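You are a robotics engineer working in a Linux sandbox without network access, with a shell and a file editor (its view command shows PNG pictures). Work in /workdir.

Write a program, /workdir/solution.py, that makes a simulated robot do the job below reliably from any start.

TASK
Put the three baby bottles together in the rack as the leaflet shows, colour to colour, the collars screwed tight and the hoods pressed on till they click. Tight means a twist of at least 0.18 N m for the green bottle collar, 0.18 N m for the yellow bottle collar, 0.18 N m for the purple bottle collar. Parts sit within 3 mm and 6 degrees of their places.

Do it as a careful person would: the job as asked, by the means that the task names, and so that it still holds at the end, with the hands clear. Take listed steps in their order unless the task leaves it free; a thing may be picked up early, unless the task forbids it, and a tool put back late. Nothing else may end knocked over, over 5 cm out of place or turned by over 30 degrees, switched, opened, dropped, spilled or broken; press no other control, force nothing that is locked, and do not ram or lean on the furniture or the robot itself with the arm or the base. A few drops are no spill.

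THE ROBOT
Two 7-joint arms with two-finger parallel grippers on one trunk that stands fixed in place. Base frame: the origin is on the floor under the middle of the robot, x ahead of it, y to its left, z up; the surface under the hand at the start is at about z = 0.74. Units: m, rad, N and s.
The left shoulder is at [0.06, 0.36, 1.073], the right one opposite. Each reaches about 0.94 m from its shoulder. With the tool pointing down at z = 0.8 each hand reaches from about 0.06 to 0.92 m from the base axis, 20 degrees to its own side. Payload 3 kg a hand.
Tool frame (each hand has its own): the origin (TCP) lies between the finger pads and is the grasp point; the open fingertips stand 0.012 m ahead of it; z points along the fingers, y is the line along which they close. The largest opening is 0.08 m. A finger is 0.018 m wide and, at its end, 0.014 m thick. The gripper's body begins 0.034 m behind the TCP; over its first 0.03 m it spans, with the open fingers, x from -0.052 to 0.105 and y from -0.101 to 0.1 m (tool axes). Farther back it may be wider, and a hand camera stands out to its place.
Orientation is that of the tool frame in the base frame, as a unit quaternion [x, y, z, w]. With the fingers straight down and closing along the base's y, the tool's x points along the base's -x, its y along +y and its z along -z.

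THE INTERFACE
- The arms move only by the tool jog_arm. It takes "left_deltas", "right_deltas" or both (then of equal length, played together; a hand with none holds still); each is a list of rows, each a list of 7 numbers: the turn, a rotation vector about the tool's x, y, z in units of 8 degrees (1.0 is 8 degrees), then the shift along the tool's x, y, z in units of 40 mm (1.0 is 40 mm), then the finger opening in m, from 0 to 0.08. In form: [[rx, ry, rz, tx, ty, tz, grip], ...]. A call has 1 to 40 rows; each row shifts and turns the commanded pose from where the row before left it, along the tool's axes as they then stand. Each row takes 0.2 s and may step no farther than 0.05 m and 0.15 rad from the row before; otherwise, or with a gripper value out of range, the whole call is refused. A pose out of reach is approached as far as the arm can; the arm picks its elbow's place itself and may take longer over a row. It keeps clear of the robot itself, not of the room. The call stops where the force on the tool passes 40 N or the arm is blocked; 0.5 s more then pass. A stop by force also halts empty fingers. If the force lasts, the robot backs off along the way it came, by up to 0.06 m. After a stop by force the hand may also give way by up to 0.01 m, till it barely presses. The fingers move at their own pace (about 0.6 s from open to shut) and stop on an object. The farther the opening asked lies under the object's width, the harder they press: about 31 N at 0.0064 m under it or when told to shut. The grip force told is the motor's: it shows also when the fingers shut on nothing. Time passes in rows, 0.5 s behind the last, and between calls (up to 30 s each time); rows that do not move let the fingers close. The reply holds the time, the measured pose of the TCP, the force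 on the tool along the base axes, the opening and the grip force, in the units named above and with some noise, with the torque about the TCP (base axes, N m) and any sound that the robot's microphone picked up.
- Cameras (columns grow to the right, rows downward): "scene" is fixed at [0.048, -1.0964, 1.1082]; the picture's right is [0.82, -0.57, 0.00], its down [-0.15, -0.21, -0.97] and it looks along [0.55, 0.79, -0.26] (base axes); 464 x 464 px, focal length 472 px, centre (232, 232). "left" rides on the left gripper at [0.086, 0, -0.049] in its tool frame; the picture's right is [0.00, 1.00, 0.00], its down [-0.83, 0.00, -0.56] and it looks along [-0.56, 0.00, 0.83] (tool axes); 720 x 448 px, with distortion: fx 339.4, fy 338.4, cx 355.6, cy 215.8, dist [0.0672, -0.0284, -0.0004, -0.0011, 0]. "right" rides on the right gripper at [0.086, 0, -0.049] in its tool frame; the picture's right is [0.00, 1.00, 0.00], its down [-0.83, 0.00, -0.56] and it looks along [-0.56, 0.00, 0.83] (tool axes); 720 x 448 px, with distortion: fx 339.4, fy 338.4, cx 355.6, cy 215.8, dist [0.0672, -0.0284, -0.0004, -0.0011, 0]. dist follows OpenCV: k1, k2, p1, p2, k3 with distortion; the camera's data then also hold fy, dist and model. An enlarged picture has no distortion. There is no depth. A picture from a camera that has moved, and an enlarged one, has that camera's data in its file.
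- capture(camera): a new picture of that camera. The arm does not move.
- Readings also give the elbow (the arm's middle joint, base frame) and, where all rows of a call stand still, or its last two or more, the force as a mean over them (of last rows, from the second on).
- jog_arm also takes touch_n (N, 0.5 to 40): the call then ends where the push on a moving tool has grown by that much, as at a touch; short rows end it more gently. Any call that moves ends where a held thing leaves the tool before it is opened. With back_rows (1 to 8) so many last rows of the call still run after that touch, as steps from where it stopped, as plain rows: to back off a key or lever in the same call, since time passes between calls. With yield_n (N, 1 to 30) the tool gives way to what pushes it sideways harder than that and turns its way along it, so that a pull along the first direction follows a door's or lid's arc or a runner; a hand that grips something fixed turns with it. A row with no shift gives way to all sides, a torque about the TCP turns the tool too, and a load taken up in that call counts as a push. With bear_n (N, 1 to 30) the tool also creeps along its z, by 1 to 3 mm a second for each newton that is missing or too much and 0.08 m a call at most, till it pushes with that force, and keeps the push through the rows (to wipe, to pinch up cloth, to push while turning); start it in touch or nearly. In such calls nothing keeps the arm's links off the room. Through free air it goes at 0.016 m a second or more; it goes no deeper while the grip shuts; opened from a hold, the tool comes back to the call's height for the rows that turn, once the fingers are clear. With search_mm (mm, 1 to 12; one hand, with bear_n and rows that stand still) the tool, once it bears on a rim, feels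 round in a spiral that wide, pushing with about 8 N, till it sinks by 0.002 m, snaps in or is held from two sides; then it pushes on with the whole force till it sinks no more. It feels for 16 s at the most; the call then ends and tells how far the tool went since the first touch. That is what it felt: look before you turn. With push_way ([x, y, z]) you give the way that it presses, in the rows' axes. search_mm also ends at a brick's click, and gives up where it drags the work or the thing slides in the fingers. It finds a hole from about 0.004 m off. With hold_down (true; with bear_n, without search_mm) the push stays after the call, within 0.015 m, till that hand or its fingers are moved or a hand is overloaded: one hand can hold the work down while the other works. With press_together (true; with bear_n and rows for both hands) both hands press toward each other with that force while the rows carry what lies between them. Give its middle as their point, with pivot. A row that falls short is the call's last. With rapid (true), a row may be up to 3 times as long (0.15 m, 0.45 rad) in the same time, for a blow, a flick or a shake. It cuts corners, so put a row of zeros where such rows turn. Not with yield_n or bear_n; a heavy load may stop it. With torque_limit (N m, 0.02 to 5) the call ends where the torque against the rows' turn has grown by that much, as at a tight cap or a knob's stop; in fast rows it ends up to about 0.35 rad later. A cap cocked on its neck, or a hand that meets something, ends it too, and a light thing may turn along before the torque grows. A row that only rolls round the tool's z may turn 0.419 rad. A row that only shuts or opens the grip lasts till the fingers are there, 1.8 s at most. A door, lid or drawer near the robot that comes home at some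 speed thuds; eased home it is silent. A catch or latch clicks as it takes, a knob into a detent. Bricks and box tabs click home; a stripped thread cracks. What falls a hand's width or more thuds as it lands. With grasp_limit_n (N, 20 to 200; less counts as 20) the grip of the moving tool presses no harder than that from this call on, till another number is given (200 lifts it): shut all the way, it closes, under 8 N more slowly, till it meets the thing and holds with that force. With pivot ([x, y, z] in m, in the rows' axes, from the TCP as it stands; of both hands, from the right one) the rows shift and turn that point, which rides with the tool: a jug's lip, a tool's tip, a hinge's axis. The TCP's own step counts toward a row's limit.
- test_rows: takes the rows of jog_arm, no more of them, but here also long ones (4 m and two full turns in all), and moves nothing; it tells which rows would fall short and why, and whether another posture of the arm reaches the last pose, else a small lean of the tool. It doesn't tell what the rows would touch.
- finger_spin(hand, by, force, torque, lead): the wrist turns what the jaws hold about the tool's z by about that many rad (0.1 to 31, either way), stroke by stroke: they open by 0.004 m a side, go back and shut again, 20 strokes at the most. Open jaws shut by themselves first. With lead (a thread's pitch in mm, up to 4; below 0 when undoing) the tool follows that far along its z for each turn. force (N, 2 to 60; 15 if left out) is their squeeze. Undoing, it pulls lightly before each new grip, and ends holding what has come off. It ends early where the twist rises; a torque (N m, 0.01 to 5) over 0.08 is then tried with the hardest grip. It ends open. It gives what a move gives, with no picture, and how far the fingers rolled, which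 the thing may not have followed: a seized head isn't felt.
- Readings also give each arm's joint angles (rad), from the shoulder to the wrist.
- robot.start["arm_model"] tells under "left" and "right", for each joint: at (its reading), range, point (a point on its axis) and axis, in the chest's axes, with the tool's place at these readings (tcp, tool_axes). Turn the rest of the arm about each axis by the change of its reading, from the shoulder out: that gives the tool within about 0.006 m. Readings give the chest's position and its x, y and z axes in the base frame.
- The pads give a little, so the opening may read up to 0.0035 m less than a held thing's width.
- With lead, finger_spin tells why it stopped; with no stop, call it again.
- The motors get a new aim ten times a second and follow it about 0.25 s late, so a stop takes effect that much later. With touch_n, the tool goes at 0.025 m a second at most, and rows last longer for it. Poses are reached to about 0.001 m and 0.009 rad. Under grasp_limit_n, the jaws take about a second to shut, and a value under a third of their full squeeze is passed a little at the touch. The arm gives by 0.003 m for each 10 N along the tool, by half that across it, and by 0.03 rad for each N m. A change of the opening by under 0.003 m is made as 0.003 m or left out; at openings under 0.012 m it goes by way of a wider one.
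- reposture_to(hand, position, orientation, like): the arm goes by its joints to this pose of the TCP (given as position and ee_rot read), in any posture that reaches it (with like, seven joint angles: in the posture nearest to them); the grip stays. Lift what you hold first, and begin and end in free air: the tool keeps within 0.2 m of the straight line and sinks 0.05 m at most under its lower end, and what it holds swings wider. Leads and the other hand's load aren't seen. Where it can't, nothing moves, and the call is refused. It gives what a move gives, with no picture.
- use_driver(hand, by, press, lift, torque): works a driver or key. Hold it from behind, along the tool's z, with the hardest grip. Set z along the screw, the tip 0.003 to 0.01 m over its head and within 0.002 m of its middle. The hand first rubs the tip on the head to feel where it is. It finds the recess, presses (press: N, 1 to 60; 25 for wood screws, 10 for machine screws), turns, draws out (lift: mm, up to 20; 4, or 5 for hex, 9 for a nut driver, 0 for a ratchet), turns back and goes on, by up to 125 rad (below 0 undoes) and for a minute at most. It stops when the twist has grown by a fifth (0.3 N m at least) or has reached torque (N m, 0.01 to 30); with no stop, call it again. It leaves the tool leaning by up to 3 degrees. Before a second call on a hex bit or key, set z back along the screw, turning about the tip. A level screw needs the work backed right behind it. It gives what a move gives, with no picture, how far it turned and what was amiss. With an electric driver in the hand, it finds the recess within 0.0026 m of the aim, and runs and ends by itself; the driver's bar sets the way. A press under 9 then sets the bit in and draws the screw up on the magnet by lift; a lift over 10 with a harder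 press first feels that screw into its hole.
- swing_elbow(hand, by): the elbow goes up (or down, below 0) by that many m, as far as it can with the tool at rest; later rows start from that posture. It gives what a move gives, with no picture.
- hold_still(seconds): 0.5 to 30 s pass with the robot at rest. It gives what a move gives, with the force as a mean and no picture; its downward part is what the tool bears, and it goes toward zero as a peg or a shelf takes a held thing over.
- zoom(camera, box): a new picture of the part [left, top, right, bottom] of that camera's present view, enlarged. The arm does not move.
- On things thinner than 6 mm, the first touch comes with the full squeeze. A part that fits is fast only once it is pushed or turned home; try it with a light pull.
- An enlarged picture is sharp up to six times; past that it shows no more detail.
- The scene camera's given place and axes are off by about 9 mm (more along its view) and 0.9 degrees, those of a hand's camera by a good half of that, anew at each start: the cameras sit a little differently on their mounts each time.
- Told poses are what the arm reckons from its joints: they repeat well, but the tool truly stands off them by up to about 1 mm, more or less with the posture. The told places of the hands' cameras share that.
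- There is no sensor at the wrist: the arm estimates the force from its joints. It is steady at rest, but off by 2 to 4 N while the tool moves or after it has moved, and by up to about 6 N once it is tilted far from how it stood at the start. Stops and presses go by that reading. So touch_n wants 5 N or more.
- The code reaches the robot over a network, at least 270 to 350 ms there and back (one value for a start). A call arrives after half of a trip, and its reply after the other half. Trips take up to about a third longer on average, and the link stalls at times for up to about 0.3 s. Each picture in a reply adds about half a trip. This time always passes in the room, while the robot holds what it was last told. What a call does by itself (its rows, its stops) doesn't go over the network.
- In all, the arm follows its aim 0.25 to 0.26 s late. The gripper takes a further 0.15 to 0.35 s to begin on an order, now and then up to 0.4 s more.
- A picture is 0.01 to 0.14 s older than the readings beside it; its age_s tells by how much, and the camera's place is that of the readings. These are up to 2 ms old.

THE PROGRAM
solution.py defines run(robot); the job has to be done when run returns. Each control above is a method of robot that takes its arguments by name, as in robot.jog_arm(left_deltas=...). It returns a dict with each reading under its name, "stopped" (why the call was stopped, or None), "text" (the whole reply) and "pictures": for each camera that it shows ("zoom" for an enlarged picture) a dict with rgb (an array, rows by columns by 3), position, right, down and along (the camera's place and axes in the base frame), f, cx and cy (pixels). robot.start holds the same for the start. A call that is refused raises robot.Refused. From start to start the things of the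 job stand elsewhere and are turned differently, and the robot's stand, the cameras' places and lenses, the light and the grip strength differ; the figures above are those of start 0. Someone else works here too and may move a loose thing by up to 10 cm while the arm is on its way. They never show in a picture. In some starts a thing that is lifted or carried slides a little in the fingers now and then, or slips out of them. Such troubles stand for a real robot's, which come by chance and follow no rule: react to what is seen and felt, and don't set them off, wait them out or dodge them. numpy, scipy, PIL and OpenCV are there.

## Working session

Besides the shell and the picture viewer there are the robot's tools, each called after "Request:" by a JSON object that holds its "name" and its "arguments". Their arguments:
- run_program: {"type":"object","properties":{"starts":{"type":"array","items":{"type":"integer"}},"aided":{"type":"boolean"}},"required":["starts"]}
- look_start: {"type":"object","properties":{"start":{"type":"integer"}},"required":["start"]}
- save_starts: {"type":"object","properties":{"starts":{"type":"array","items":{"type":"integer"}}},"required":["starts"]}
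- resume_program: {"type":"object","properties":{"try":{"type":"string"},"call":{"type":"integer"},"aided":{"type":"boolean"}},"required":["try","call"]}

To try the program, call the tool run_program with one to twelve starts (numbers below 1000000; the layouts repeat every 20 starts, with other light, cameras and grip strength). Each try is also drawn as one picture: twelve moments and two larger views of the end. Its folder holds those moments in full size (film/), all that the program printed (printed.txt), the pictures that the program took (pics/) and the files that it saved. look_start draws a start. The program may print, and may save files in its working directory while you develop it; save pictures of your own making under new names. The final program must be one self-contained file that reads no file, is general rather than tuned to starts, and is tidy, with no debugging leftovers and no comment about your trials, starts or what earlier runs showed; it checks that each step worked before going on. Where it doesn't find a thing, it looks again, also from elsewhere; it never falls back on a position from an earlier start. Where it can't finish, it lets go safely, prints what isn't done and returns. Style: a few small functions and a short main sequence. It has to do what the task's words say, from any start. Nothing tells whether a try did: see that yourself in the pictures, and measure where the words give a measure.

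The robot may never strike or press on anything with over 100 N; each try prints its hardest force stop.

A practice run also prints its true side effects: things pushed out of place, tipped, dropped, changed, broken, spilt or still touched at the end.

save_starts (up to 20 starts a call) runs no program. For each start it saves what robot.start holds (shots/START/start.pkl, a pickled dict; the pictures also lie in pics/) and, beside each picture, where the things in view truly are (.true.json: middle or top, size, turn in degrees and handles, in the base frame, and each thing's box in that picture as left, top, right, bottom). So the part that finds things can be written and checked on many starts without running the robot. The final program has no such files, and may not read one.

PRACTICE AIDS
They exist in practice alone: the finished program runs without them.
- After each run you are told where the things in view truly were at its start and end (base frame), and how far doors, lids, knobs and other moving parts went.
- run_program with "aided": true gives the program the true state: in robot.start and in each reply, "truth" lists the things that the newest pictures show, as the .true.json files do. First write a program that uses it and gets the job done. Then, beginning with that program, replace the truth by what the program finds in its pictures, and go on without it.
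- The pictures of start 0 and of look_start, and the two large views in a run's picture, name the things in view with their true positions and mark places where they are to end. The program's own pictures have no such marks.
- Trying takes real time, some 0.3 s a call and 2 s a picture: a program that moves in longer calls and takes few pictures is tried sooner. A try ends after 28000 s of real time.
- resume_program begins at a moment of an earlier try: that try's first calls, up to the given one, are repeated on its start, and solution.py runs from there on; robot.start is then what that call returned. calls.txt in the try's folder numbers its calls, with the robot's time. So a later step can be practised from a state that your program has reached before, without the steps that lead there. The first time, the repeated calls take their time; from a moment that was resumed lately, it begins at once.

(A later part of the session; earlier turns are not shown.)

Request:
{"name": "run_program", "arguments": {"starts": [40,42,43,45], "aided": true}}

```text
start 40: the program ran to its end; ended at 815 s after 450 calls; force stops 0; side effects: none; picture: runs/024_start40/film.png
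truly, at the start (base frame, m): green banded baby bottle middle [0.663, 0.317, 0.799], turned 114.0 degrees; green handle ring middle [0.586, 0.069, 0.765], turned 171.0 degrees; vent straw middle [0.346, -0.535, 0.752], turned -177.0 degrees; bottle teat middle [0.445, -0.115, 0.759], turned 170.0 degrees; yellow banded baby bottle middle [0.787, 0.221, 0.799], turned 149.0 degrees; yellow handle ring middle [0.404, 0.239, 0.765], turned 3.0 degrees; vent straw middle [0.734, -0.488, 0.752], turned 50.0 degrees; bottle teat middle [0.359, -0.359, 0.759], turned -69.0 degrees; purple banded baby bottle middle [0.45, 0.024, 0.799], turned -173.0 degrees; purple handle ring middle [0.41, 0.13, 0.765], turned -25.0 degrees; vent straw middle [0.437, -0.444, 0.752], turned 165.0 degrees; bottle teat middle [0.48, -0.278, 0.759], turned 55.0 degrees; green bottle collar middle [0.358, -0.093, 0.75], turned 122.0 degrees; green bottle hood middle [0.635, -0.678, 0.764], turned 49.0 degrees; yellow bottle collar middle [0.606, 0.181, 0.75], turned 172.0 degrees; yellow bottle hood middle [0.464, -0.561, 0.764], turned 70.0 degrees
truly, at the end (base frame, m): green banded baby bottle middle [0.592, -0.076, 0.807], turned -109.0 degrees; green handle ring middle [0.591, -0.076, 0.827], turned 90.0 degrees; vent straw middle [0.592, -0.076, 0.83], turned -72.0 degrees; bottle teat middle [0.593, -0.076, 0.887], turned -11.0 degrees; yellow banded baby bottle middle [0.591, -0.199, 0.807], turned 105.0 degrees; yellow handle ring middle [0.591, -0.199, 0.827], turned 90.0 degrees; vent straw middle [0.591, -0.324, 0.83], turned 144.0 degrees; bottle teat middle [0.592, -0.324, 0.887], turned -104.0 degrees; purple banded baby bottle middle [0.591, -0.324, 0.807], turned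 143.0 degrees; purple handle ring middle [0.591, -0.323, 0.827], turned 91.0 degrees; vent straw middle [0.592, -0.199, 0.83], turned 59.0 degrees; bottle teat middle [0.591, -0.2, 0.887], turned 51.0 degrees; green bottle collar middle [0.592, -0.076, 0.862], turned 105.0 degrees; green bottle hood middle [0.635, -0.678, 0.764], turned 49.0 degrees; yellow bottle collar middle [0.612, 0.279, 0.75], turned 179.0 degrees; yellow bottle hood middle [0.464, -0.561, 0.764], turned 70.0 degrees
something is in the way of the blue straw; trying again
the yellow collar isn't where it was; trying again
the yellow collar isn't where it was; trying again
Not done: the yellow bottle has no collar

start 42: the program ran to its end; ended at 401 s after 215 calls; force stops 0; side effects: none; picture: runs/024_start42/film.png
truly, at the start (base frame, m): green banded baby bottle middle [0.698, 0.218, 0.799], turned 15.0 degrees; green handle ring middle [0.619, 0.139, 0.765], turned 2.0 degrees; vent straw middle [0.585, -0.271, 0.752], turned 180.0 degrees; bottle teat middle [0.521, -0.26, 0.759], turned -152.0 degrees; yellow banded baby bottle middle [0.435, 0.209, 0.799], turned 171.0 degrees; yellow handle ring middle [0.79, 0.321, 0.765], turned 101.0 degrees; vent straw middle [0.624, -0.392, 0.752], turned 174.0 degrees; bottle teat middle [0.441, -0.365, 0.759], turned -49.0 degrees; purple banded baby bottle middle [0.697, 0.308, 0.799], turned 17.0 degrees; purple handle ring middle [0.55, 0.219, 0.765], turned 8.0 degrees; vent straw middle [0.823, -0.413, 0.752], turned 153.0 degrees; bottle teat middle [0.536, -0.357, 0.759], turned -127.0 degrees; green bottle collar middle [0.593, -0.033, 0.75], turned 9.0 degrees; green bottle hood middle [0.634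, -0.494, 0.764], turned 108.0 degrees; yellow bottle collar middle [0.586, 0.043, 0.75], turned -16.0 degrees; yellow bottle hood middle [0.632, -0.576, 0.764], turned -79.0 degrees
truly, at the end (base frame, m): green banded baby bottle middle [0.69, 0.025, 0.807], turned 15.0 degrees; green handle ring middle [0.691, 0.025, 0.827], turned 90.0 degrees; vent straw middle [0.585, -0.271, 0.752], turned 180.0 degrees; bottle teat middle [0.521, -0.26, 0.759], turned -152.0 degrees; yellow banded baby bottle middle [0.691, -0.1, 0.807], turned 124.0 degrees; yellow handle ring middle [0.691, -0.1, 0.827], turned -90.0 degrees; vent straw middle [0.624, -0.392, 0.752], turned 174.0 degrees; bottle teat middle [0.441, -0.365, 0.759], turned -49.0 degrees; purple banded baby bottle middle [0.69, -0.226, 0.807], turned -45.0 degrees; purple handle ring middle [0.689, -0.226, 0.827], turned 91.0 degrees; vent straw middle [0.823, -0.413, 0.752], turned 153.0 degrees; bottle teat middle [0.536, -0.357, 0.759], turned -127.0 degrees; green bottle collar middle [0.593, -0.033, 0.75], turned 9.0 degrees; green bottle hood middle [0.634, -0.494, 0.764], turned 108.0 degrees; yellow bottle collar middle [0.586, 0.043, 0.75], turned -16.0 degrees; yellow bottle hood middle [0.632, -0.576, 0.764], turned -79.0 degrees
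something is in the way of the blue straw; trying again
there is no way to take the blue straw; trying again
Not done: the green bottle has no straw

start 43: the program ran to its end; ended at 427 s after 238 calls; force stops 0; side effects: none; picture: runs/024_start43/film.png
truly, at the start (base frame, m): green banded baby bottle middle [0.596, 0.122, 0.799], turned 49.0 degrees; green handle ring middle [0.471, 0.035, 0.765], turned 4.0 degrees; vent straw middle [0.486, -0.455, 0.752], turned 81.0 degrees; bottle teat middle [0.444, -0.358, 0.759], turned -74.0 degrees; yellow banded baby bottle middle [0.592, 0.265, 0.799], turned 21.0 degrees; yellow handle ring middle [0.415, 0.207, 0.765], turned 0.0 degrees; vent straw middle [0.408, -0.465, 0.752], turned -178.0 degrees; bottle teat middle [0.355, -0.013, 0.759], turned 129.0 degrees; purple banded baby bottle middle [0.489, 0.301, 0.799], turned -42.0 degrees; purple handle ring middle [0.374, 0.136, 0.765], turned 1.0 degrees; vent straw middle [0.552, -0.649, 0.752], turned 50.0 degrees; bottle teat middle [0.38, -0.208, 0.759], turned 5.0 degrees; green bottle collar middle [0.487, -0.229, 0.75], turned -139.0 degrees; green bottle hood middle [0.721, -0.552, 0.764], turned -13.0 degrees; yellow bottle collar middle [0.484, -0.05, 0.75], turned -130.0 degrees; yellow bottle hood middle [0.694, -0.469, 0.764], turned 77.0 degrees
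truly, at the end (base frame, m): green banded baby bottle middle [0.591, -0.075, 0.807], turned 34.0 degrees; green handle ring middle [0.591, -0.074, 0.827], turned 90.0 degrees; vent straw middle [0.58, 0.079, 0.752], turned -147.0 degrees; bottle teat middle [0.444, -0.358, 0.759], turned -74.0 degrees; yellow banded baby bottle middle [0.59, -0.201, 0.807], turned -24.0 degrees; yellow handle ring middle [0.59, -0.201, 0.827], turned -89.0 degrees; vent straw middle [0.59, -0.201, 0.83], turned 14.0 degrees; bottle teat middle [0.355, -0.013, 0.759], turned 129.0 degrees; purple banded baby bottle middle [0.59, -0.326, 0.807], turned -104.0 degrees; purple handle ring middle [0.591, -0.326, 0.827], turned 90.0 degrees; vent straw middle [0.591, -0.075, 0.83], turned 120.0 degrees; bottle teat middle [0.38, -0.208, 0.759], turned 5.0 degrees; green bottle collar middle [0.487, -0.229, 0.75], turned -139.0 degrees; green bottle hood middle [0.721, -0.552, 0.764], turned -13.0 degrees; yellow bottle collar middle [0.484, -0.05, 0.75], turned -130.0 degrees; yellow bottle hood middle [0.694, -0.469, 0.764], turned 77.0 degrees
Not done: the purple bottle has no straw

start 45: the program ran to its end; ended at 1344 s after 774 calls; force stops 0; side effects: none; picture: runs/024_start45/film.png
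truly, at the start (base frame, m): green banded baby bottle middle [0.667, 0.236, 0.799], turned -157.0 degrees; green handle ring middle [0.516, 0.133, 0.765], turned -171.0 degrees; vent straw middle [0.818, -0.385, 0.752], turned -102.0 degrees; bottle teat middle [0.541, 0.019, 0.759], turned 72.0 degrees; yellow banded baby bottle middle [0.845, 0.292, 0.799], turned -19.0 degrees; yellow handle ring middle [0.559, 0.361, 0.765], turned -11.0 degrees; vent straw middle [0.522, -0.274, 0.752], turned 111.0 degrees; bottle teat middle [0.513, -0.119, 0.759], turned 180.0 degrees; purple banded baby bottle middle [0.688, 0.331, 0.799], turned 84.0 degrees; purple handle ring middle [0.43, 0.242, 0.765], turned -105.0 degrees; vent straw middle [0.566, -0.404, 0.752], turned -140.0 degrees; bottle teat middle [0.505, -0.182, 0.759], turned 88.0 degrees; green bottle collar middle [0.419, -0.199, 0.75], turned -169.0 degrees; green bottle hood middle [0.441, -0.308, 0.764], turned -86.0 degrees; yellow bottle collar middle [0.393, 0.034, 0.75], turned -169.0 degrees; yellow bottle hood middle [0.458, -0.525, 0.764], turned -86.0 degrees
truly, at the end (base frame, m): green banded baby bottle middle [0.642, 0.076, 0.807], turned 25.0 degrees; green handle ring middle [0.641, 0.075, 0.827], turned 90.0 degrees; vent straw middle [0.641, -0.05, 0.83], turned -71.0 degrees; yellow banded baby bottle middle [0.641, -0.05, 0.807], turned 118.0 degrees; yellow handle ring middle [0.642, -0.05, 0.827], turned -89.0 degrees; vent straw middle [0.642, -0.175, 0.83], turned -86.0 degrees; bottle teat middle [0.642, -0.175, 0.887], turned -11.0 degrees; purple banded baby bottle middle [0.642, -0.175, 0.807], turned -153.0 degrees; purple handle ring middle [0.642, -0.176, 0.827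], turned 91.0 degrees; vent straw middle [0.641, 0.076, 0.83], turned -121.0 degrees; green bottle collar middle [0.642, 0.076, 0.862], turned 174.0 degrees; green bottle hood middle [0.642, 0.076, 0.888], turned -104.0 degrees; yellow bottle collar middle [0.641, -0.05, 0.862], turned -145.0 degrees; yellow bottle hood middle [0.641, -0.05, 0.888], turned -25.0 degrees; purple bottle collar middle [0.642, -0.175, 0.862], turned 30.0 degrees; purple bottle hood middle [0.425, -0.383, 0.764], turned 99.0 degrees
the yellow hood doesn't sit in its place; trying again
the yellow hood isn't where it was; trying again
Not done: the yellow bottle has no hood
```

```bash
cd /workdir; cut -c1-250 runs/024_start45/log.txt | grep -v "^.*  test" | head -230
```

```text
[23 51s] survey 18 [] [('rack', array([639.3, -49.8])), ('leaflet', array([796., -38.])), ('stand', array([ 663.5, -360. ]))] [(array([ 3.9, -1.1,  1.3]), array([-8. ,  4.8,  1.6])), (array([-1.2, -5.6,  7.5]), array([-1.9,  6.2, -0.7]))] real 38
[31 74s] survey 18 [] [('rack', array([639.7, -49.8])), ('leaflet', array([796., -38.])), ('stand', array([ 663.6, -360.1]))] [(array([ 3.9, -1.1,  1.3]), array([-8. ,  4.8,  1.6])), (array([-0.9, -3.6,  7.2]), array([ 0.6,  5.7, -0.2]))] real 51
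[36 88s] follow green bottle [666.2 236.6 799. ] sup 0.90 seen 1.00 pic 36 err [-0.8  0.6  0. ] tilt 0.0/0
[41 98s] picked green bottle left [-45.   -0.3] w 35.2
[43 100s] grip green bottle lead moved [-4.8  1.6  1.7] lean -2.1 sup 0.69 seen 0.81 pic 43 err [ 1.5  0.4 -2.1] tilt 2.2/0 | before err [-1.3  0.6 -0.3] tilt 0.4/0 [-29.9  -0.4] w 35.2
[48 109s] passed green bottle left [-29.9  -0.4] w 59.9
[52 119s] follow green bottle [460.6  19.  799.1] sup 0.86 seen 1.00 pic 52 err [-0.4  0.   0.1] tilt 0.2/0
[57 128s] picked green bottle right [45.2  0. ] w 34.8
[60 130s] grip green bottle lead moved [-3.9 -0.1  0.8] lean -1.6 sup 0.74 seen 0.72 pic 60 err [ 1.7  1.5 -1. ] tilt 1.6/0 | before err [-0.2  0.4 -0.2] tilt 0.5/0 [29.7  0.1] w 34.8
[65 137s] entry [ 0.1  0.4 -2.5] F [-2.3  0.9  0.8]
[66 140s] depth [-0.1  0.7 -0.4] F [-1.5 -1.1  3.6]
[69 143s] axis green bottle [640.4  74.6 807. ] sup 0.71 seen 1.00 pic 69 err [-0.6  0.6  0. ] tilt 0.0/0
[69 143s] inspect green bottle off [0. 0. 0.] sup 0.71 seen 1.00 pic 69 err [-0.6  0.6  0. ] tilt 0.0/0
[76 158s] follow yellow bottle [843.9 293.5 799. ] sup 0.84 seen 1.00 pic 76 err [-1.1  1.5  0. ] tilt 0.0/0
[81 167s] picked yellow bottle left [-0.1 -0.2] w 34.8
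[83 171s] grip yellow bottle lead moved [-4.8  1.2  1.9] lean -2.3 sup 0.60 seen 0.81 pic 83 err [ 1.4 -0.1 -1.6] tilt 2.5/0 | before err [-1.3  0.3  0.4] tilt 0.4/0 [-30.    0.1] w 34.8
[85 176s]   STOP stopped in row 8 (left hand): the force on the tool changed by as much as was asked; the commanded pose now lies on the row's line, as far along as th [] {'touch_n': 6} [0.4603, 0.0197, 0.8522] [0.8, 0.5, 0.3] 0.0348
[87 179s] passed yellow bottle left [-30.    0.1] w 59.6
[91 189s] follow yellow bottle [460.9  20.4 799. ] sup 0.77 seen 1.00 pic 91 err [-0.1  0.4  0. ] tilt 0.1/0
[96 198s] picked yellow bottle right [44.9 -0. ] w 34.8
[99 201s] grip yellow bottle lead moved [-3.4  1.3  0.3] lean -1.5 sup 0.63 seen 0.73 pic 99 err [ 2.   1.2 -0.8] tilt 1.4/0 | before err [ 0.9 -0.6 -0.4] tilt 0.2/0 [30.2 -0.3] w 34.8
[104 207s] entry [ 0.1 -0.  -1.9] F [-1.8 -0.1  1.5]
[105 210s] depth [-0.3 -0.4 -0.1] F [-0.5  1.2  4.4]
[109 214s] axis yellow bottle [639.7 -49.1 807. ] sup 0.61 seen 1.00 pic 109 err [-0.3  0.9  0. ] tilt 0.0/0
[109 214s] inspect yellow bottle off [0. 0. 0.] sup 0.61 seen 1.00 pic 109 err [-0.3  0.9  0. ] tilt 0.0/0
[115 226s] follow purple bottle [687. 332. 799.] sup 0.92 seen 1.00 pic 115 err [-1.  1.  0.] tilt 0.0/0
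[120 235s] picked purple bottle left [0.1 0.2] w 35.2
[122 239s] grip purple bottle lead moved [-4.5  0.2  1.4] lean -1.9 sup 0.71 seen 0.82 pic 122 err [ 1.1 -0.2 -1.9] tilt 1.6/0 | before err [-1.2  0.9 -0.5] tilt 0.3/0 [-29.7  -0.1] w 35.2
[124 243s]   STOP stopped in row 8 (left hand): the force on the tool changed by as much as was asked; the commanded pose now lies on the row's line, as far along as th [] {'touch_n': 6} [0.4603, 0.0198, 0.8527] [-0.6, -0.1, 0.1] 0.0352
[126 246s] passed purple bottle left [-30.2   0.4] w 60.3
[131 257s] follow purple bottle [460.9  19.4 799. ] sup 0.86 seen 1.00 pic 131 err [-0.1  0.4  0. ] tilt 0.0/0
[136 266s] picked purple bottle right [45.   0.3] w 35.2
[139 270s] grip purple bottle lead moved [-3.8  0.6  0.7] lean -1.7 sup 0.66 seen 0.73 pic 139 err [ 1.8  0.9 -0.8] tilt 1.7/0 | before err [-0.1 -0.1 -0.1] tilt 0.0/0 [15.1  0.3] w 35.2
[142 274s] entry [ 0.1  0.  -5. ] F [-1.1  0.1  2.1]
[143 277s] depth [-0.5 -0.4  0. ] F [-0.9  1.   3.3]
[146 280s] axis purple bottle [ 639.8 -174.3  807. ] sup 0.58 seen 1.00 pic 146 err [-0.2  0.7  0. ] tilt 0.0/0
[146 280s] inspect purple bottle off [0. 0. 0.] sup 0.58 seen 1.00 pic 146 err [-0.2  0.7  0. ] tilt 0.0/0
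[149 284s] follow green ring [515.1 132.8 765. ] sup 0.79 seen 1.00 pic 149 err [-0.9 -0.2  0. ] tilt 0.0/0 yaw 9.2/-171.0
[154 293s] picked green ring right [ 9.1 -0.1] w 51.1
[157 297s] grip green ring lead moved [-0.1  0.6 -1.5] lean -0.8 sup 0.81 seen 0.46 pic 157 err [-0.8 -0.2  2. ] tilt 0.9/0 yaw 89.5/-90.0 | before err [-0.1 -0.5  0.5] tilt 0.5/0 yaw 89.6/-90.0 [89.4 -0.1] w 51.1
[160 302s] entry [-0.1  0.  -5.2] F [-2.2  0.9  1.9]
[161 305s] depth [-0.5 -0.3 -0.9] F [-1.2 -0.6  6. ]
[165 309s] axis green bottle [640.   74.8 807. ] sup 0.41 seen 1.00 pic 165 err [-1.   0.8  0. ] tilt 0.0/0
[165 309s] inspect green ring off [ 0.1 -1.1  1.4] sup 0.71 seen 1.00 pic 165 err [-0.9 -1.3  1.4] tilt 1.5/0 yaw 89.9/-90.0
[171 320s] follow yellow ring [558.  362.8 765. ] sup 0.90 seen 1.00 pic 171 err [-1.   1.8 -0. ] tilt 0.0/0 yaw 169.1/-11.0
[176 329s] picked yellow ring left [-11.3  -0. ] w 51.1
[178 332s] grip yellow ring lead moved [-0.8  1.6  0.4] lean -0.4 sup 0.88 seen 0.70 pic 178 err [-1.2  1.3 -0.2] tilt 0.7/0 yaw -179.6/0.0 | before err [-2.1 -0.3  0.2] tilt 0.5/0 yaw -179.5/0.0 [0.1 0.2] w 51.1
[180 336s]   STOP stopped in row 7 (left hand): the force on the tool changed by as much as was asked; the commanded pose now lies on the row's line, as far along as th [] {'touch_n': 6} [0.4797, 0.1202, 0.7906] [-0.9, -0.3, 0.4] 0.0511
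[182 339s] passed yellow ring left [ 0.2 -0.1] w 71.8
[186 351s] follow yellow ring [481.3 120.3 765. ] sup 0.81 seen 1.00 pic 186 err [-0.7  0.3  0. ] tilt 0.2/0 yaw -179.6/0.0
[191 360s] picked yellow ring right [ 0.7 -0.1] w 51.1
[194 364s] grip yellow ring lead moved [-0.3  0.3 -1.6] lean -0.7 sup 0.83 seen 0.47 pic 194 err [-0.2 -0.2  1.1] tilt 0.8/0 yaw -90.6/89.0 | before err [ 0.2 -0.8 -0.6] tilt 0.5/0 yaw -90.4/89.0 [89.8 -0.1] w 51.1
[197 368s] entry [ 0.1  0.1 -4.5] F [-1.1 -0.9  1.8]
[198 371s] depth [-0.4  0.7 -0.8] F [-0.9  0.3  4.5]
[202 375s] axis yellow bottle [639.3 -49.  807. ] sup 0.33 seen 1.00 pic 202 err [-0.7  1.   0. ] tilt 0.0/0
[202 375s] inspect yellow ring off [-0.4 -0.8  0.2] sup 0.66 seen 1.00 pic 202 err [-0.7 -0.9  0.2] tilt 1.0/0 yaw -90.0/90.0
[205 380s] follow purple ring [429.2 242.1 765. ] sup 0.78 seen 1.00 pic 205 err [-0.8  0.1 -0. ] tilt 0.0/0 yaw 75.2/-105.0
[210 389s] picked purple ring right [75.   0.1] w 51.1
[213 393s] grip purple ring lead moved [ 1.   0.3 -1.7] lean -0.9 sup 0.82 seen 0.48 pic 213 err [-0.6 -0.9  1.1] tilt 0.8/0 yaw 89.8/-90.0 | before err [-0.3 -0.2 -0.6] tilt 0.1/0 yaw 89.8/-90.0 [89.7  0. ] w 51.1
[215 396s] entry [-0.  -0.1 -9.3] F [-1.5  0.3  2.1]
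[216 400s] depth [-0.  -0.5 -0.5] F [-2.6  1.1  5.3]
[221 405s] axis purple bottle [ 639.4 -174.1  807. ] sup 0.40 seen 1.00 pic 221 err [-0.6  0.9  0. ] tilt 0.0/0
[221 405s] inspect purple ring off [-0.2 -0.5  1.1] sup 0.72 seen 1.00 pic 221 err [-0.4 -0.8  1.1] tilt 0.1/0 yaw 90.4/-90.0
[224 409s] follow blue straw [ 565.6 -404.   752.1] sup 0.97 seen 1.00 pic 224 err [-0.4  0.   0.1] tilt 79.1/80
[229 418s] picked blue straw right [151.8 -24.2] w 10.7
[232 424s] grip blue straw lead moved [0.8 0.  1. ] lean 0.0 sup 0.98 seen 0.73 pic 232 err [-1.   0.3  0. ] tilt 0.4/0 | before err [-1.3  0.1  1.3] tilt 0.4/0 [29.9 55.1] w 10.7
[237 434s] entry [ 0.1 -0.1 -1.8] F [-0.9  0.6  1.4]
[238 436s] depth [-0.4 -0.3  0.1] F [-0.3  0.2  2.4]
[241 439s] axis green bottle [640.   74.8 807. ] sup 0.04 seen 0.24 pic 241 err [-1.   0.8  0. ] tilt 0.0/0
[241 439s] inspect blue straw off [-0.4 -0.1 -0.3] sup 0.63 seen 0.52 pic 241 err [-1.4 -0.3 -0.3] tilt 0.3/0
[244 447s] follow blue straw [ 817.6 -384.9  751.7] sup 0.96 seen 1.00 pic 244 err [-0.4  0.1 -0.3] tilt 79.3/80
[249 456s] picked blue straw right [170.4 -24.2] w 10.7
[252 462s] grip blue straw lead moved [ 0.7 -0.   0.5] lean 0.5 sup 0.98 seen 0.71 pic 252 err [-0.4  0.5 -0.2] tilt 1.0/1 | before err [-0.4  0.8  0.6] tilt 0.3/1 [30.4 55.1] w 10.7
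[256 471s] entry [ 0.2 -0.2 -2.6] F [-1.1  0.7  1.7]
[257 474s] depth [-0.3 -0.4 -0.2] F [-0.3  1.1  3. ]
[260 476s] axis yellow bottle [639.7 -49.1 807. ] sup 0.10 seen 0.22 pic 260 err [-0.3  0.9  0. ] tilt 0.0/0
[260 476s] inspect blue straw off [-1.2 -0.1 -0.4] sup 0.55 seen 0.51 pic 260 err [-1.5 -0.2 -0.4] tilt 0.2/0
[266 489s] follow blue straw [ 521.7 -273.4  752.1] sup 0.99 seen 0.99 pic 266 err [-0.3  0.6  0.1] tilt 81.9/80
[271 498s] picked blue straw right [22.8 -2.3] w 5.6
[273 502s] grip blue straw lead moved [0.1 0.9 0.1] lean -0.4 sup 0.99 seen 0.20 pic 273 err [-1.2 -0.   0.2] tilt 79.7/78 | before err [-0.4  0.5  0.4] tilt 80.2/78 [120.3  -0.5] w 5.6
[275 506s]   STOP stopped in row 7 (right hand): the force on the tool changed by as much as was asked; the commanded pose now lies on the row's line, as far along as t [] {'touch_n': 6} [0.484, 0.1348, 0.7613] [-1.2, 0.7, 2.0] 0.0056
[277 510s] passed blue straw right [119.7  -0.5] w 47.7
[280 512s] follow blue straw [481.8 138.2 751.7] sup 0.99 seen 0.99 pic 280 err [-1.2  0.2 -0.3] tilt 79.0/80
[285 522s] picked blue straw right [119.5 -44. ] w 10.7
[288 527s] grip blue straw lead moved [0.4 0.1 0.2] lean 1.0 sup 0.99 seen 0.81 pic 288 err [-0.4 -0.  -0.3] tilt 1.0/2 | before err [0.2 0.1 0.2] tilt 0.4/2 [15.1 34.9] w 10.7
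[291 534s] entry [-0.  -0.1 -4.7] F [-0.1  0.   2. ]
[292 538s]   STOP stopped in row 10 (right hand): the force on the tool changed by as much as was asked; the commanded pose now lies on the row's line, as far along as  [] {'touch_n': 8} [0.6381, -0.1745, 0.8856] [0.0, 0.6, 1.9] 0.0107
[292 538s] depth [ 0.9 -0.1  0.2] F [0.  0.6 1.9]
[295 542s] axis purple bottle [ 639.1 -174.4  807. ] sup 0.44 seen 0.34 pic 295 err [-0.9  0.6  0. ] tilt 0.0/0
[295 542s] inspect blue straw off [ 0.6 -0.2  0. ] sup 0.47 seen 0.85 pic 295 err [-1.2  0.3  0. ] tilt 0.6/0
[298 546s] follow beige teat [540.9  19.5 759. ] sup 0.98 seen 0.99 pic 298 err [-0.1  0.5  0. ] tilt 0.0/0
[303 556s] picked beige teat right [ 0.2 -0.3] w 19.2
[306 560s] grip beige teat lead moved [-0.4 -0.  -0.1] lean -0.2 sup 0.24 seen 0.22 pic 306 err [ 0.5  0.1 -0. ] tilt 0.6/0 | before err [ 0.2 -0.  -0.1] tilt 0.4/0 [30.   0.1] w 19.2
[311 566s] entry [ 0.2  0.4 -2.7] F [-1.5  0.3  2.6]
[312 568s] depth [-0.7 -0.5  0.3] F [-1.7  0.7  5. ]
[316 572s] axis green bottle [640.4  74.8 807. ] sup 0.49 seen 1.00 pic 316 err [-0.6  0.8  0. ] tilt 0.0/0
[316 572s] inspect beige teat off [-0.5  0.4  0.8] sup 0.95 seen 0.99 pic 316 err [-1.1  0.2  0.8] tilt 1.1/0
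[319 576s] follow beige teat [ 504.7 -181.7  759. ] sup 0.96 seen 0.99 pic 319 err [-0.3  0.3  0. ] tilt 0.0/0
[324 586s] picked beige teat right [45.3 -0.1] w 20.4
[327 590s] grip beige teat lead moved [ 0.  -0.   0.1] lean -0.2 sup 0.39 seen 0.21 pic 327 err [ 0.5  1.1 -0.5] tilt 0.5/0 | before err [ 0.5  1.1 -0.5] tilt 0.4/0 [30.  0.] w 20.4
[330 594s] entry [ 0.2  0.  -4.8] F [-2.6 -0.1  2.4]
[331 596s]   STOP stopped in row 5 (right hand): the force on the tool changed by as much as was asked; the commanded pose now lies on the row's line, as far along as t [] {'touch_n': 8} [0.6386, -0.049, 0.8933] [-2.1, 0.1, 0.9] 0.027
[331 596s] depth [ 0.6 -0.4 -9.1] F [-2.1  0.1  0.9]
[332 614s]   note None ['the right tool went since the first touch: [0.0034, 0.0031, -0.0013]'] {'bear_n': 10, 'search_mm': 4, 'push_way': [-0.003345190463907375, -0.002967281917775803, 0.9999900024194147]} [0.6426, -0.0458, 0.8828] [-2.1, -3.1, 7.9]
[335 617s] depth [-2.7 -4.7  0.5] F [-1.3 -0.7  1. ]
[338 620s] axis yellow bottle [639.7 -48.8 807. ] sup 0.44 seen 1.00 pic 338 err [-0.3  0.2  0. ] tilt 0.0/0
[338 620s] inspect beige teat off [-0.5  1.   0.8] sup 0.92 seen 0.99 pic 338 err [-0.8  0.2  0.8] tilt 1.4/0
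[341 624s] follow beige teat [ 512.5 -118.2  759. ] sup 0.99 seen 0.99 pic 341 err [-0.5  0.8  0. ] tilt 0.0/0
[346 633s] picked beige teat right [15.3  0.2] w 19.6
[349 636s] grip beige teat lead moved [-0.  -0.1  0.1] lean -0.2 sup 0.35 seen 0.21 pic 349 err [ 1.6  0.4 -0.3] tilt 0.1/0 | before err [ 1.6  0.5 -0.2] tilt 0.1/0 [14.9  0.2] w 19.6
[354 642s] entry [ 0.3  0.4 -1.9] F [-2.1 -0.5  2.3]
[355 644s]   STOP stopped in row 5 (right hand): the force on the tool changed by as much as was asked; the commanded pose now lies on the row's line, as far along as t [] {'touch_n': 8} [0.6389, -0.1745, 0.8926] [-0.6, 0.1, 2.3] 0.0259
[355 644s] depth [ 0.2 -0.  -8.6] F [-0.6  0.1  2.3]
[356 662s]   note None ['the right tool went since the first touch: [0.0013, 0.0042, 0.0006]'] {'bear_n': 10, 'search_mm': 4, 'push_way': [0.006205563022439175, -0.0012091354681402515, 0.9999800142897829]} [0.6409, -0.1704, 0.8833] [-2.7, -3.2, 8.5] 
[359 666s] depth [-2.2 -5.7 -0.1] F [-2.1 -0.5  3.1]
[362 669s] axis purple bottle [ 640.9 -174.1  807. ] sup 0.51 seen 1.00 pic 362 err [-0.1  0.9  0. ] tilt 0.0/0
[362 669s] inspect beige teat off [-0.4  0.5  0.7] sup 0.90 seen 0.99 pic 362 err [-0.5  0.4  0.7] tilt 0.8/0
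[365 673s] follow green collar [ 418.8 -199.   750. ] sup 0.99 seen 0.99 pic 365 err [-0.2 -0.   0. ] tilt 0.0/0
[370 682s] picked green collar right [59.9 -0.1] w 46.2
[373 686s] grip green collar lead moved [ 0.2  0.6 -0.3] lean 0.4 sup 0.95 seen 0.35 pic 373 err [-0.2  0.4  0.5] tilt 0.2/0 | before err [ 0.3 -0.   0.2] tilt 0.3/0 [30.1  0.3] w 46.2
[375 690s] entry [-0.2  0.1 -9.3] F [-1.3  1.   2.3]
[376 693s] depth [-0.1 -0.5  0.2] F [-2.8 -0.7  5.7]
[380 697s] axis green bottle [639.7  75.  807. ] sup 0.48 seen 1.00 pic 380 err [-0.3  0.   0. ] tilt 0.0/0
[380 697s] inspect green collar off [-0.5 -0.4  0.4] sup 0.39 seen 0.99 pic 380 err [-0.8 -0.4  0.4] tilt 0.2/0
[394 723s] stroke green turned 300 [ 8. -6.  2.  3.  6. 11. 11.  8.] foot 108.5 [640.8  76.3 882.3] [-1.9  0.2 18.1] w 41.1
[411 752s] stroke green turned 300 [ 13.   9.  -3.   0.   7. -11.  -3.  12.] foot 106.0 [641.8  76.5 879.7] [-1.6 -0.8 20.6] w 41.1
[428 779s] stroke green turned 299 [ 0.  5. 20. 11.  9. 14. 27. 14.] foot 104.0 [640.7  76.  875.4] [-4.  -1.5 20.3] w 41.1
[437 794s]   STOP stopped in row 2 (right hand): the torque grew by the amount asked; the commanded pose is now the measured one [] {'bear_n': 19, 'torque_limit': 0.3} [0.6418, 0.076, 0.8775] [-1.7, -1.7, 4.6] 0.0411
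[445 803s] stroke green turned 44 [16. 40. 51. 33. 55. 53. 36. 24.] foot 104.0 [641.3  76.9 876.1] [-4.7 -1.2 18.6] w 41.1
[452 811s] handles green ring [640.2  75.5 827. ] sup 0.52 seen 1.00 pic 452 err [-0.8  0.5  0. ] tilt 0.0/0 yaw 32.4/-149.0
[461 825s] handles green ring [638.9  74.4 827. ] sup 0.53 seen 1.00 pic 461 err [-1.1  0.4  0. ] tilt 0.0/0 yaw 90.2/89.0
[464 829s] follow yellow collar [392.5  34.6 750. ] sup 0.99 seen 0.99 pic 464 err [-0.5  0.6  0. ] tilt 0.0/0
[469 838s] picked yellow collar right [44.9 -0.1] w 47.0
[472 842s] grip yellow collar lead moved [ 0.3 -0.2 -0.4] lean 0.4 sup 0.99 seen 0.35 pic 472 err [ 0.1 -0.1  0.6] tilt 0.4/0 | before err [0.2 0.2 0.2] tilt 0.4/0 [29.9  0.1] w 47.0
[477 849s] entry [-0.4 -0.4 -1.9] F [-0.9 -0.1  1.9]
[478 851s]   STOP stopped in row 5 (right hand): the force on the tool changed by as much as was asked; the commanded pose now lies on the row's line, as far along as t [] {'touch_n': 8} [0.6396, -0.0484, 0.8844] [-1.2, -0.7, 0.4] 0.047
[478 851s] depth [-0.1 -0.5 -8.5] F [-1.2 -0.7  0.4]
[479 870s]   note None ['the right tool went since the first touch: [-0.0002, -0.0001, -0.0006]'] {'bear_n': 10, 'search_mm': 4, 'push_way': [-0.000519606657759765, 0.0019305385822932872, 0.9999980015128543]} [0.6404, -0.0489, 0.8749] [0.1, 0.8, 7.5]
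[482 873s] depth [-0.5  0.1  0.9] F [-0.1  0.1  2.2]
[485 876s] axis yellow bottle [640.1 -48.8 807. ] sup 0.45 seen 1.00 pic 485 err [0.1 1.2 0. ] tilt 0.0/0
[485 876s] inspect yellow collar off [-0.8 -0.6  0.6] sup 0.45 seen 0.99 pic 485 err [-0.7  0.6  0.6] tilt 0.3/0
[499 902s] stroke yellow turned 300 [-3.  0. 10.  6. -7.  3. 19. 10.] foot 108.5 [641.8 -47.5 881.2] [-2.  -1.  17.2] w 41.4
[516 929s] stroke yellow turned 300 [17. 11. -2.  8.  1.  1. 12.  5.] foot 106.0 [642.6 -48.4 879.1] [-2.7  0.  16.9] w 41.1
[525 948s]   STOP stopped in row 16 (right hand): the torque grew by the amount asked; the commanded pose is now the measured one [] {'bear_n': 19, 'torque_limit': 0.3} [0.6424, -0.0481, 0.8775] [-0.4, -0.3, 5.7] 0.0411
[533 957s] stroke yellow turned 284 [27. 37. 28. 16. 43. 39. 39. 20.] foot 104.0 [642.3 -47.6 875.9] [-5.1 -0.7 19. ] w 41.1
[539 964s] handles yellow ring [639.7 -47.6 827. ] sup 0.48 seen 1.00 pic 539 err [-0.3  0.4  0. ] tilt 0.0/0 yaw 73.2/74.0
[548 982s] handles yellow ring [641.3 -50.6 827. ] sup 0.47 seen 1.00 pic 548 err [-0.7  0.4  0. ] tilt 0.0/0 yaw 89.8/-90.0
[551 988s] follow purple collar [432.4 -77.5 750. ] sup 1.00 seen 0.99 pic 551 
[556 997s] picked purple collar right [30.   0.1] w 45.9
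[559 1001s] grip purple collar lead moved [ 0.4  0.3 -0.5] lean 0.8 sup 1.00 seen 0.37 pic 559  | before  [30.   0.1] w 45.9
[564 1009s] entry [-0.1  0.3 -2.1] F [-0.8  1.1  1.9]
[565 1011s]   STOP stopped in row 6 (right hand): the force on the tool changed by as much as was asked; the commanded pose now lies on the row's line, as far along as t [] {'touch_n': 8} [0.6413, -0.1741, 0.8769] [-1.0, 0.2, 2.8] 0.0459
[565 1011s] depth [-0.   0.2  0.2] F [-1.   0.2  2.8]
[568 1014s] axis purple bottle [ 640.5 -173.3  807. ] sup 0.47 seen 1.00 pic 568 err [-0.5  0.7  0. ] tilt 0.0/0
[568 1014s] inspect purple collar off [-0.8 -0.5  0.7] sup 0.41 seen 0.99 pic 568 
[582 1041s] stroke purple turned 300 [11.  4.  9. 15.  2. -4. -3.  8.] foot 108.5 [ 641.3 -173.5  881.7] [-0.8  1.1 20. ] w 41.1
[599 1068s] stroke purple turned 300 [ 4. -6.  7.  3. 14. 12.  9. -5.] foot 106.0 [ 642.2 -173.4  879.2] [-0.5  0.9 17. ] w 41.1
[616 1096s] stroke purple turned 300 [14. 10. 18. 24. 15. 12. 17.  5.] foot 104.0 [ 642.1 -173.5  875.7] [-2.6  0.3 19.9] w 41.1
[625 1111s]   STOP stopped in row 2 (right hand): the torque grew by the amount asked; the commanded pose is now the measured one [] {'bear_n': 19, 'torque_limit': 0.3} [0.642, -0.1726, 0.8779] [-1.0, 0.4, 4.5] 0.0411
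[633 1120s] stroke purple turned 49 [31. 50. 17. 37. 30. 32. 21. 32.] foot 104.0 [ 642.2 -172.7  876.3] [-4.  -0.9 19. ] w 41.1
[642 1133s]   STOP stopped in row 2 (right hand): the torque grew by the amount asked; the commanded pose is now the measured one [] {'bear_n': 22, 'torque_limit': 0.3} [0.6428, -0.1724, 0.8776] [-0.3, -0.2, 3.6] 0.0422
[650 1142s] stroke purple turned 45 [14. 28. 25. 22. 30. 25. 19. 46.] foot 104.0 [ 644.9 -173.4  874.3] [ 0.7 -2.4 21.8] w 41.1
[660 1155s]   STOP stopped in row 2 (right hand): the torque grew by the amount asked; the commanded pose is now the measured one [] {'bear_n': 25, 'torque_limit': 0.3} [0.6426, -0.1727, 0.8762] [0.2, -0.8, 3.3] 0.0422
[668 1164s] stroke purple turned 40 [25. 41. 35. 23. 17. 17. 34. 45.] foot 104.0 [ 644.5 -173.   874.1] [-3.4 -0.7 26.6] w 41.1
[678 1178s]   STOP stopped in row 2 (right hand): the torque grew by the amount asked; the commanded pose is now the measured one [] {'bear_n': 26, 'torque_limit': 0.3} [0.644, -0.1729, 0.8763] [-1.0, -0.7, 4.5] 0.0411
[686 1186s] stroke purple turned 42 [19. 43. 51. 43. 44. 53. 50. 56.] foot 104.0 [ 644.3 -172.9  874.3] [-8.3 -1.4 25.9] w 41.1
[693 1194s] handles purple ring [ 641.9 -173.5  827. ] sup 0.48 seen 1.00 pic 693 err [-1.1 -0.5  0. ] tilt 0.0/0 yaw 127.9/128.0
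[702 1207s] handles purple ring [ 641.3 -175.7  827. ] sup 0.45 seen 1.00 pic 702 err [-0.7  0.3  0. ] tilt 0.0/0 yaw 90.7/91.0
[705 1212s] follow green hood [ 440.8 -307.5  764. ] sup 0.60 seen 0.99 pic 705 err [-0.2  0.5  0. ] tilt 0.0/0
[710 1222s] picked green hood right [45.2  0.3] w 43.7
[713 1227s] grip green hood lead moved [-0.  -0.4  2.1] lean -4.0 sup 0.60 seen 0.35 pic 713 err [-1.7 -0.5  1.6] tilt 3.8/0 | before err [-0.4  0.6  3.8] tilt 0.2/0 [29.8 -0.1] w 43.7
[718 1236s]   STOP stopped in row 6 (right hand): the force on the tool changed by as much as was asked; the commanded pose now lies on the row's line, as far along as t [] {'touch_n': 6} [0.6404, 0.0754, 0.8948] [-0.4, 0.5, 3.8] 0.0466
[719 1238s]   note None ['heard: snap'] {'bear_n': 20} [0.6418, 0.0756, 0.8926] [-1.1, -1.0, 21.9] 0.0466
[724 1243s] axis green bottle [641.7  76.1 807. ] sup 0.47 seen 1.00 pic 724 err [-0.3  0.1  0. ] tilt 0.0/0
[724 1243s] inspect green hood off [0.3 0.1 2.3] sup 0.55 seen 0.99 pic 724 err [0.  0.2 2.3] tilt 3.5/0
[727 1249s] follow yellow hood [ 457.5 -524.7  764. ] sup 0.73 seen 0.99 pic 727 err [-0.5  0.3  0. ] tilt 0.0/0
[732 1258s] picked yellow hood right [-30.   -0.3] w 45.1
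[735 1263s] grip yellow hood lead moved [-3.2 -0.1  2.2] lean -3.4 sup 0.91 seen 0.34 pic 735 err [ 1.3  1.7 -1.9] tilt 3.7/0 | before err [-0.3  0.9  0.4] tilt 0.4/0 [29.8  0.1] w 45.1
[740 1271s]   STOP stopped in row 7 (right hand): the force on the tool changed by as much as was asked; the commanded pose now lies on the row's line, as far along as t [] {'touch_n': 6} [0.641, -0.049, 0.8906] [-2.8, 1.6, 2.8] 0.0481
[742 1276s]   note None ['heard: snap'] {'bear_n': 25} [0.6422, -0.0493, 0.8885] [-2.9, -0.5, 25.6] 0.0481
[747 1282s] axis yellow bottle [641. -49. 807.] sup 0.45 seen 1.00 pic 747 err [-0.  1.  0.] tilt 0.0/0
[747 1282s] inspect yellow hood off [0.7 0.8 0.6] sup 0.33 seen 0.99 pic 747 err [0.7 1.8 0.6] tilt 2.9/0
[747 1282s] PRINT the yellow hood doesn't sit in its place; trying again
[750 1284s] follow yellow hood [642.2 -48.1 888.6] sup 0.41 seen 0.99 pic 750 err [1.2 1.9 0.6] tilt 2.9/0
[750 1284s] PRINT the yellow hood isn't where it was; trying again
[773 1339s] PRINT Not done: the yellow bottle has no hood
[774 1344s] end real 2057 cpu 27
```

```bash
cd /workdir && cut -c1-230 runs/024_start40/log.txt | grep -n "straw\|teat\|collar\|STOP\|note\|test\|end" | tail -62; echo; echo == 42; cut -c1-230 runs/024_start42/log.txt | tail -8; echo == 43; cut -c1-230 runs/024_start43/log.txt | grep "straw\|test\|end"
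```

```text
6:[44 108s]   STOP stopped in row 8 (left hand): the force on the tool changed by as much as was asked; the commanded pose now lies on the row's line, as far along as th [] {'touch_n': 6} [0.5211, 0.1393, 0.8528] [2.2, -0.4, -0.5] 0
54:[186 343s] follow blue straw [ 345.8 -535.3  751.9] sup 0.98 seen 1.00 pic 186 err [-0.2 -0.3 -0.1] tilt 79.3/80
55:[191 352s] picked blue straw right [ 94.8 -23.9] w 11.0
56:[194 357s] grip blue straw lead moved [ 0.7 -0.9  0.4] lean -0.1 sup 0.98 seen 0.67 pic 194 err [ 0.4 -0.8 -0. ] tilt 1.0/1 | before err [-0.2  0.3  0.7] tilt 0.2/1 [30.1 55.4] w 11.0
60:[203 372s] inspect blue straw off [-0.1 -0.3  0. ] sup 0.66 seen 0.45 pic 203 err [-0.5 -1.2  0. ] tilt 0.2/0
61:[206 378s] follow blue straw [ 437.  -443.8  751.9] sup 1.00 seen 0.99 pic 206 err [-0.   0.2 -0.1] tilt 79.0/80
62:[206 378s] PRINT something is in the way of the blue straw; trying again
63:[209 381s] follow blue straw [ 436.6 -443.9  752.1] sup 0.99 seen 1.00 pic 209 err [-0.4  0.1  0.1] tilt 78.9/80
64:[214 390s] picked blue straw right [ 87.6 -24.9] w 10.7
65:[217 395s] grip blue straw lead moved [0.1 0.1 0.3] lean 0.4 sup 0.97 seen 0.67 pic 217 err [-0.5 -0.3 -1. ] tilt 0.4/1 | before err [-0.4 -0.5 -0.7] tilt 0.2/1 [14.7 54.2] w 10.7
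69:[226 411s] inspect blue straw off [-0.8 -1.  -0. ] sup 0.62 seen 0.44 pic 226 err [-1.4 -1.  -0. ] tilt 0.1/0
70:[232 424s] follow blue straw [ 733.2 -488.6  752.4] sup 1.00 seen 0.90 pic 232 err [-0.8 -0.6  0.4] tilt 80.9/80
71:[237 433s] picked blue straw right [-39.8 -15.3] w 10.7
72:[239 440s] grip blue straw lead moved [-0.1  0.8  0.1] lean 1.2 sup 1.00 seen 0.58 pic 239 err [ 0.5 -0.8  0.7] tilt 81.4/79 | before err [ 1.5 -0.3  0.4] tilt 80.2/79 [120.1 -14.5] w 10.7
73:[241 444s]   STOP stopped in row 8 (right hand): the force on the tool changed by as much as was asked; the commanded pose now lies on the row's line, as far along as t [] {'touch_n': 6} [0.4951, 0.1254, 0.7611] [0.5, 1.2, -1.0] 0
74:[243 448s] passed blue straw right [119.6 -13.1] w 47.6
75:[246 450s] follow blue straw [529.8  83.9 751.1] sup 0.99 seen 0.99 pic 246 err [-0.2 -0.1 -0.9] tilt 79.2/80
76:[251 460s] picked blue straw right [110.1 -44.3] w 11.0
77:[254 466s] grip blue straw lead moved [ 0.5  0.2 -0.4] lean 0.4 sup 0.98 seen 0.75 pic 254 err [-0.3 -0.3 -0.1] tilt 0.4/1 | before err [ 0.5 -0.4 -0.1] tilt 0.5/1 [ 0.2 34.9] w 11.0
81:[263 482s] inspect blue straw off [-0.1 -0.1  0.1] sup 0.49 seen 0.78 pic 263 err [ 0.2 -0.7  0.1] tilt 0.8/0
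82:[266 486s] follow beige teat [ 446.3 -114.7  759. ] sup 0.94 seen 0.99 pic 266 err [1.3 0.3 0. ] tilt 0.0/0
83:[271 495s] picked beige teat right [30.1  0.1] w 19.7
84:[274 499s] grip beige teat lead moved [-0.  0.  0.] lean -0.2 sup 0.26 seen 0.31 pic 274 err [0.3 0.2 0.4] tilt 0.3/0 | before err [0.3 0.2 0.4] tilt 0.1/0 [30.1  0.2] w 19.7
88:[280 508s] inspect beige teat off [-1.  -0.3  0.7] sup 0.94 seen 0.99 pic 280 err [-0.2 -0.3  0.7] tilt 0.9/0
89:[283 512s] follow beige teat [ 481.2 -278.   759. ] sup 0.99 seen 0.99 pic 283 err [ 1.2 -0.   0. ] tilt 0.0/0
90:[288 522s] picked beige teat right [15.2 -0. ] w 19.7
91:[291 525s] grip beige teat lead moved [-0.8 -0.7  0.2] lean -0.7 sup 0.33 seen 0.32 pic 291 err [ 2.1 -0.9 -0.2] tilt 0.7/0 | before err [ 1.4 -0.4  0. ] tilt 0.0/0 [14.9 -0. ] w 19.7
93:[297 534s]   STOP stopped in row 4 (right hand): the force on the tool changed by as much as was asked; the commanded pose now lies on the row's line, as far along as t [] {'touch_n': 8} [0.5918, -0.1998, 0.8934] [0.7, 0.6, -1.4] 
95:[298 552s]   note None ['the right tool went since the first touch: [-0.0025, -0.0024, -0.0017]'] {'bear_n': 10, 'search_mm': 4, 'push_way': [-5.617507600030164e-16, -7.36165310487824e-17, 1.0]} [0.5889, -0.2022, 0.8814] [2.6, 0.1
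98:[303 558s] inspect beige teat off [-0.  -0.9  0.5] sup 0.91 seen 0.99 pic 303 err [ 0.3 -0.2  0.5] tilt 1.1/0
99:[306 563s] follow beige teat [ 359.7 -358.8  759. ] sup 0.97 seen 0.99 pic 306 err [0.7 0.2 0. ] tilt 0.0/0
100:[311 573s] picked beige teat right [29.9  0.1] w 19.4
101:[314 578s] grip beige teat lead moved [-0.2 -1.3  1.2] lean 0.7 sup 0.38 seen 0.33 pic 314 err [ 1.5 -1.3 -1.1] tilt 0.9/0 | before err [1.  0.1 0.1] tilt 0.4/0 [0.1 0. ] w 19.4
103:[317 583s]   STOP stopped in row 7 (right hand): the force on the tool changed by as much as was asked; the commanded pose now lies on the row's line, as far along as t [] {'touch_n': 8} [0.5906, -0.3248, 0.892] [-2.3, -0.2, -2.5]
105:[318 601s]   note None ['the right tool went since the first touch: [0.0041, -0.0012, -0.0014]'] {'bear_n': 10, 'search_mm': 4, 'push_way': [0.004003963964324362, 0.0039959640363236735, 0.9999840001439988]} [0.595, -0.3264, 0.8815
108:[323 607s] inspect beige teat off [-0.1 -0.8  0.6] sup 0.92 seen 0.99 pic 323 err [-0.  -0.5  0.6] tilt 0.5/0
109:[326 612s] follow green collar [358.3 -93.7 750. ] sup 0.99 seen 0.99 pic 326 err [ 0.3 -0.7  0. ] tilt 0.0/0
110:[331 621s] picked green collar right [45.   0.2] w 45.8
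111:[334 625s] grip green collar lead moved [ 0.5  0.4 -0.5] lean 0.2 sup 0.94 seen 0.44 pic 334 err [-0.7 -0.7  0.8] tilt 0.4/0 | before err [-0.1 -0.8  0.3] tilt 0.3/0 [29.9  0. ] w 45.8
115:[341 635s] inspect green collar off [-0.8 -0.6  0.5] sup 0.40 seen 0.99 pic 341 err [-0.7 -0.4  0.5] tilt 0.1/0
119:[399 737s]   STOP stopped in row 3 (right hand): the torque grew by the amount asked; the commanded pose is now the measured one [] {'bear_n': 19, 'torque_limit': 0.3} [0.5915, -0.0744, 0.8759] [-0.5, -0.3, 4.2] 0.0412
121:[416 760s]   STOP stopped in row 2 (right hand): the torque grew by the amount asked; the commanded pose is now the measured one [] {'bear_n': 22, 'torque_limit': 0.3} [0.5921, -0.0741, 0.8759] [-0.2, -1.5, 3.9] 0.0412
125:[442 794s] follow yellow collar [605.5 181.8 750. ] sup 0.00 seen 0.99 pic 442 err [ -4.5 -64.2   0. ] tilt 0.0/0
126:[442 794s] PRINT the yellow collar isn't where it was; trying again
127:[449 810s] follow yellow collar [609.2 246.2 750. ] sup 0.01 seen 0.99 pic 449 err [ -2.8 -32.8   0. ] tilt 0.0/0
128:[449 810s] PRINT the yellow collar isn't where it was; trying again
129:[449 810s] PRINT Not done: the yellow bottle has no collar
130:[450 815s] end real 990 cpu 17

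== 42
[205 379s] depth [ 0.1  0.1 -0.3] F [-2.1 -0.6  5.7]
[209 384s] axis purple bottle [ 690.3 -225.5  807. ] sup 0.44 seen 1.00 pic 209 err [ 0.3  0.5 -0. ] tilt 0.0/0
[209 384s] inspect purple ring off [-0.8 -1.   0.4] sup 0.76 seen 1.00 pic 209 err [ 0.5 -0.6  0.4] tilt 0.9/0 yaw 90.8/91.0
[214 395s] follow blue straw [ 585.9 -271.4  750.7] sup 1.00 seen 0.99 pic 214 err [ 0.9 -0.4 -1.3] tilt 79.0/80
[214 395s] PRINT something is in the way of the blue straw; trying again
[215 400s] PRINT there is no way to take the blue straw; trying again
[215 400s] PRINT Not done: the green bottle has no straw
[215 400s] end real 259 cpu 20
== 43
[169 295s] follow blue straw [ 552.3 -648.9  752.1] sup 0.99 seen 0.99 pic 169 err [0.3 0.1 0.1] tilt 79.1/80
[174 303s] picked blue straw right [-39.8 -33.3] w 10.5
[177 309s] grip blue straw lead moved [0.1 0.9 0.9] lean -0.8 sup 0.95 seen 0.75 pic 177 err [ 0.9  0.3 -0.7] tilt 0.7/1 | before err [ 0.5 -1.  -0. ] tilt 0.2/1 [29.8 45.7] w 10.5
[184 322s] inspect blue straw off [ 0.7 -0.5 -0.3] sup 0.56 seen 0.63 pic 184 err [ 0.5 -0.2 -0.3] tilt 0.2/0
[187 329s] follow blue straw [ 408.2 -464.7  752.3] sup 1.00 seen 0.99 pic 187 err [0.2 0.3 0.3] tilt 79.9/80
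[192 338s] picked blue straw right [-97.2  25.2] w 10.5
[195 345s] grip blue straw lead moved [-0.  0.  0.] lean 0.0 sup 1.00 seen 0.06 pic 195 err [ 0.8  0.7 -0. ] tilt 0.5/0 | before err [ 0.8  0.7 -0. ] tilt 0.5/0 [ 59.5 -54.8] w 10.5
[201 356s] inspect blue straw off [0.1 0.5 1.8] sup 1.00 seen 0.99 pic 201 err [0.8 0.7 1.8] tilt 0.3/0
[206 366s] follow blue straw [ 486.1 -454.5  752.3] sup 1.00 seen 0.99 pic 206 err [0.1 0.5 0.3] tilt 81.4/80
[211 374s] picked blue straw right [-10.4  -1.8] w 5.7
[213 379s] grip blue straw lead moved [ 0.8 -0.8  0.1] lean -0.5 sup 0.99 seen 0.22 pic 213 err [0.1 0.2 0.2] tilt 79.7/79 | before err [-0.7  1.   0.5] tilt 80.2/79 [89.8 -0.6] w 5.7
[218 387s] passed blue straw right [90.2 -1.1] w 47.9
[219 387s]   test right hand would fall short: row 1, 2 (row 1: joint 1 at its end (1 is at the shoulder); short by 0.078 m and 0.384 rad; another posture of the arm reaches the last pose)
[220 387s]   test right hand would fall short: row 1, 2 (row 1: joint 1 at its end (1 is at the shoulder); short by 0.08 m and 0.541 rad; another posture of the arm reaches the last pose)
[226 402s] follow blue straw [519.7  80.2 751.7] sup 0.99 seen 1.00 pic 226 err [ 0.7  0.2 -0.3] tilt 78.9/80
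[231 411s] picked blue straw right [ 90.  -23.8] w 10.7
[233 413s] grip blue straw lead moved [-0.  -0.3  0.7] lean 0.9 sup 1.00 seen 0.67 pic 233 err [ 0.4  0.4 -0.9] tilt 80.7/81 | before err [-0.2  0.4 -0.6] tilt 79.8/81 [120.2 -24.7] w 10.7
[237 421s] passed blue straw right [120.  -24.1] w 47.7
[237 421s] PRINT Not done: the purple bottle has no straw
[238 427s] end real 272 cpu 13
```

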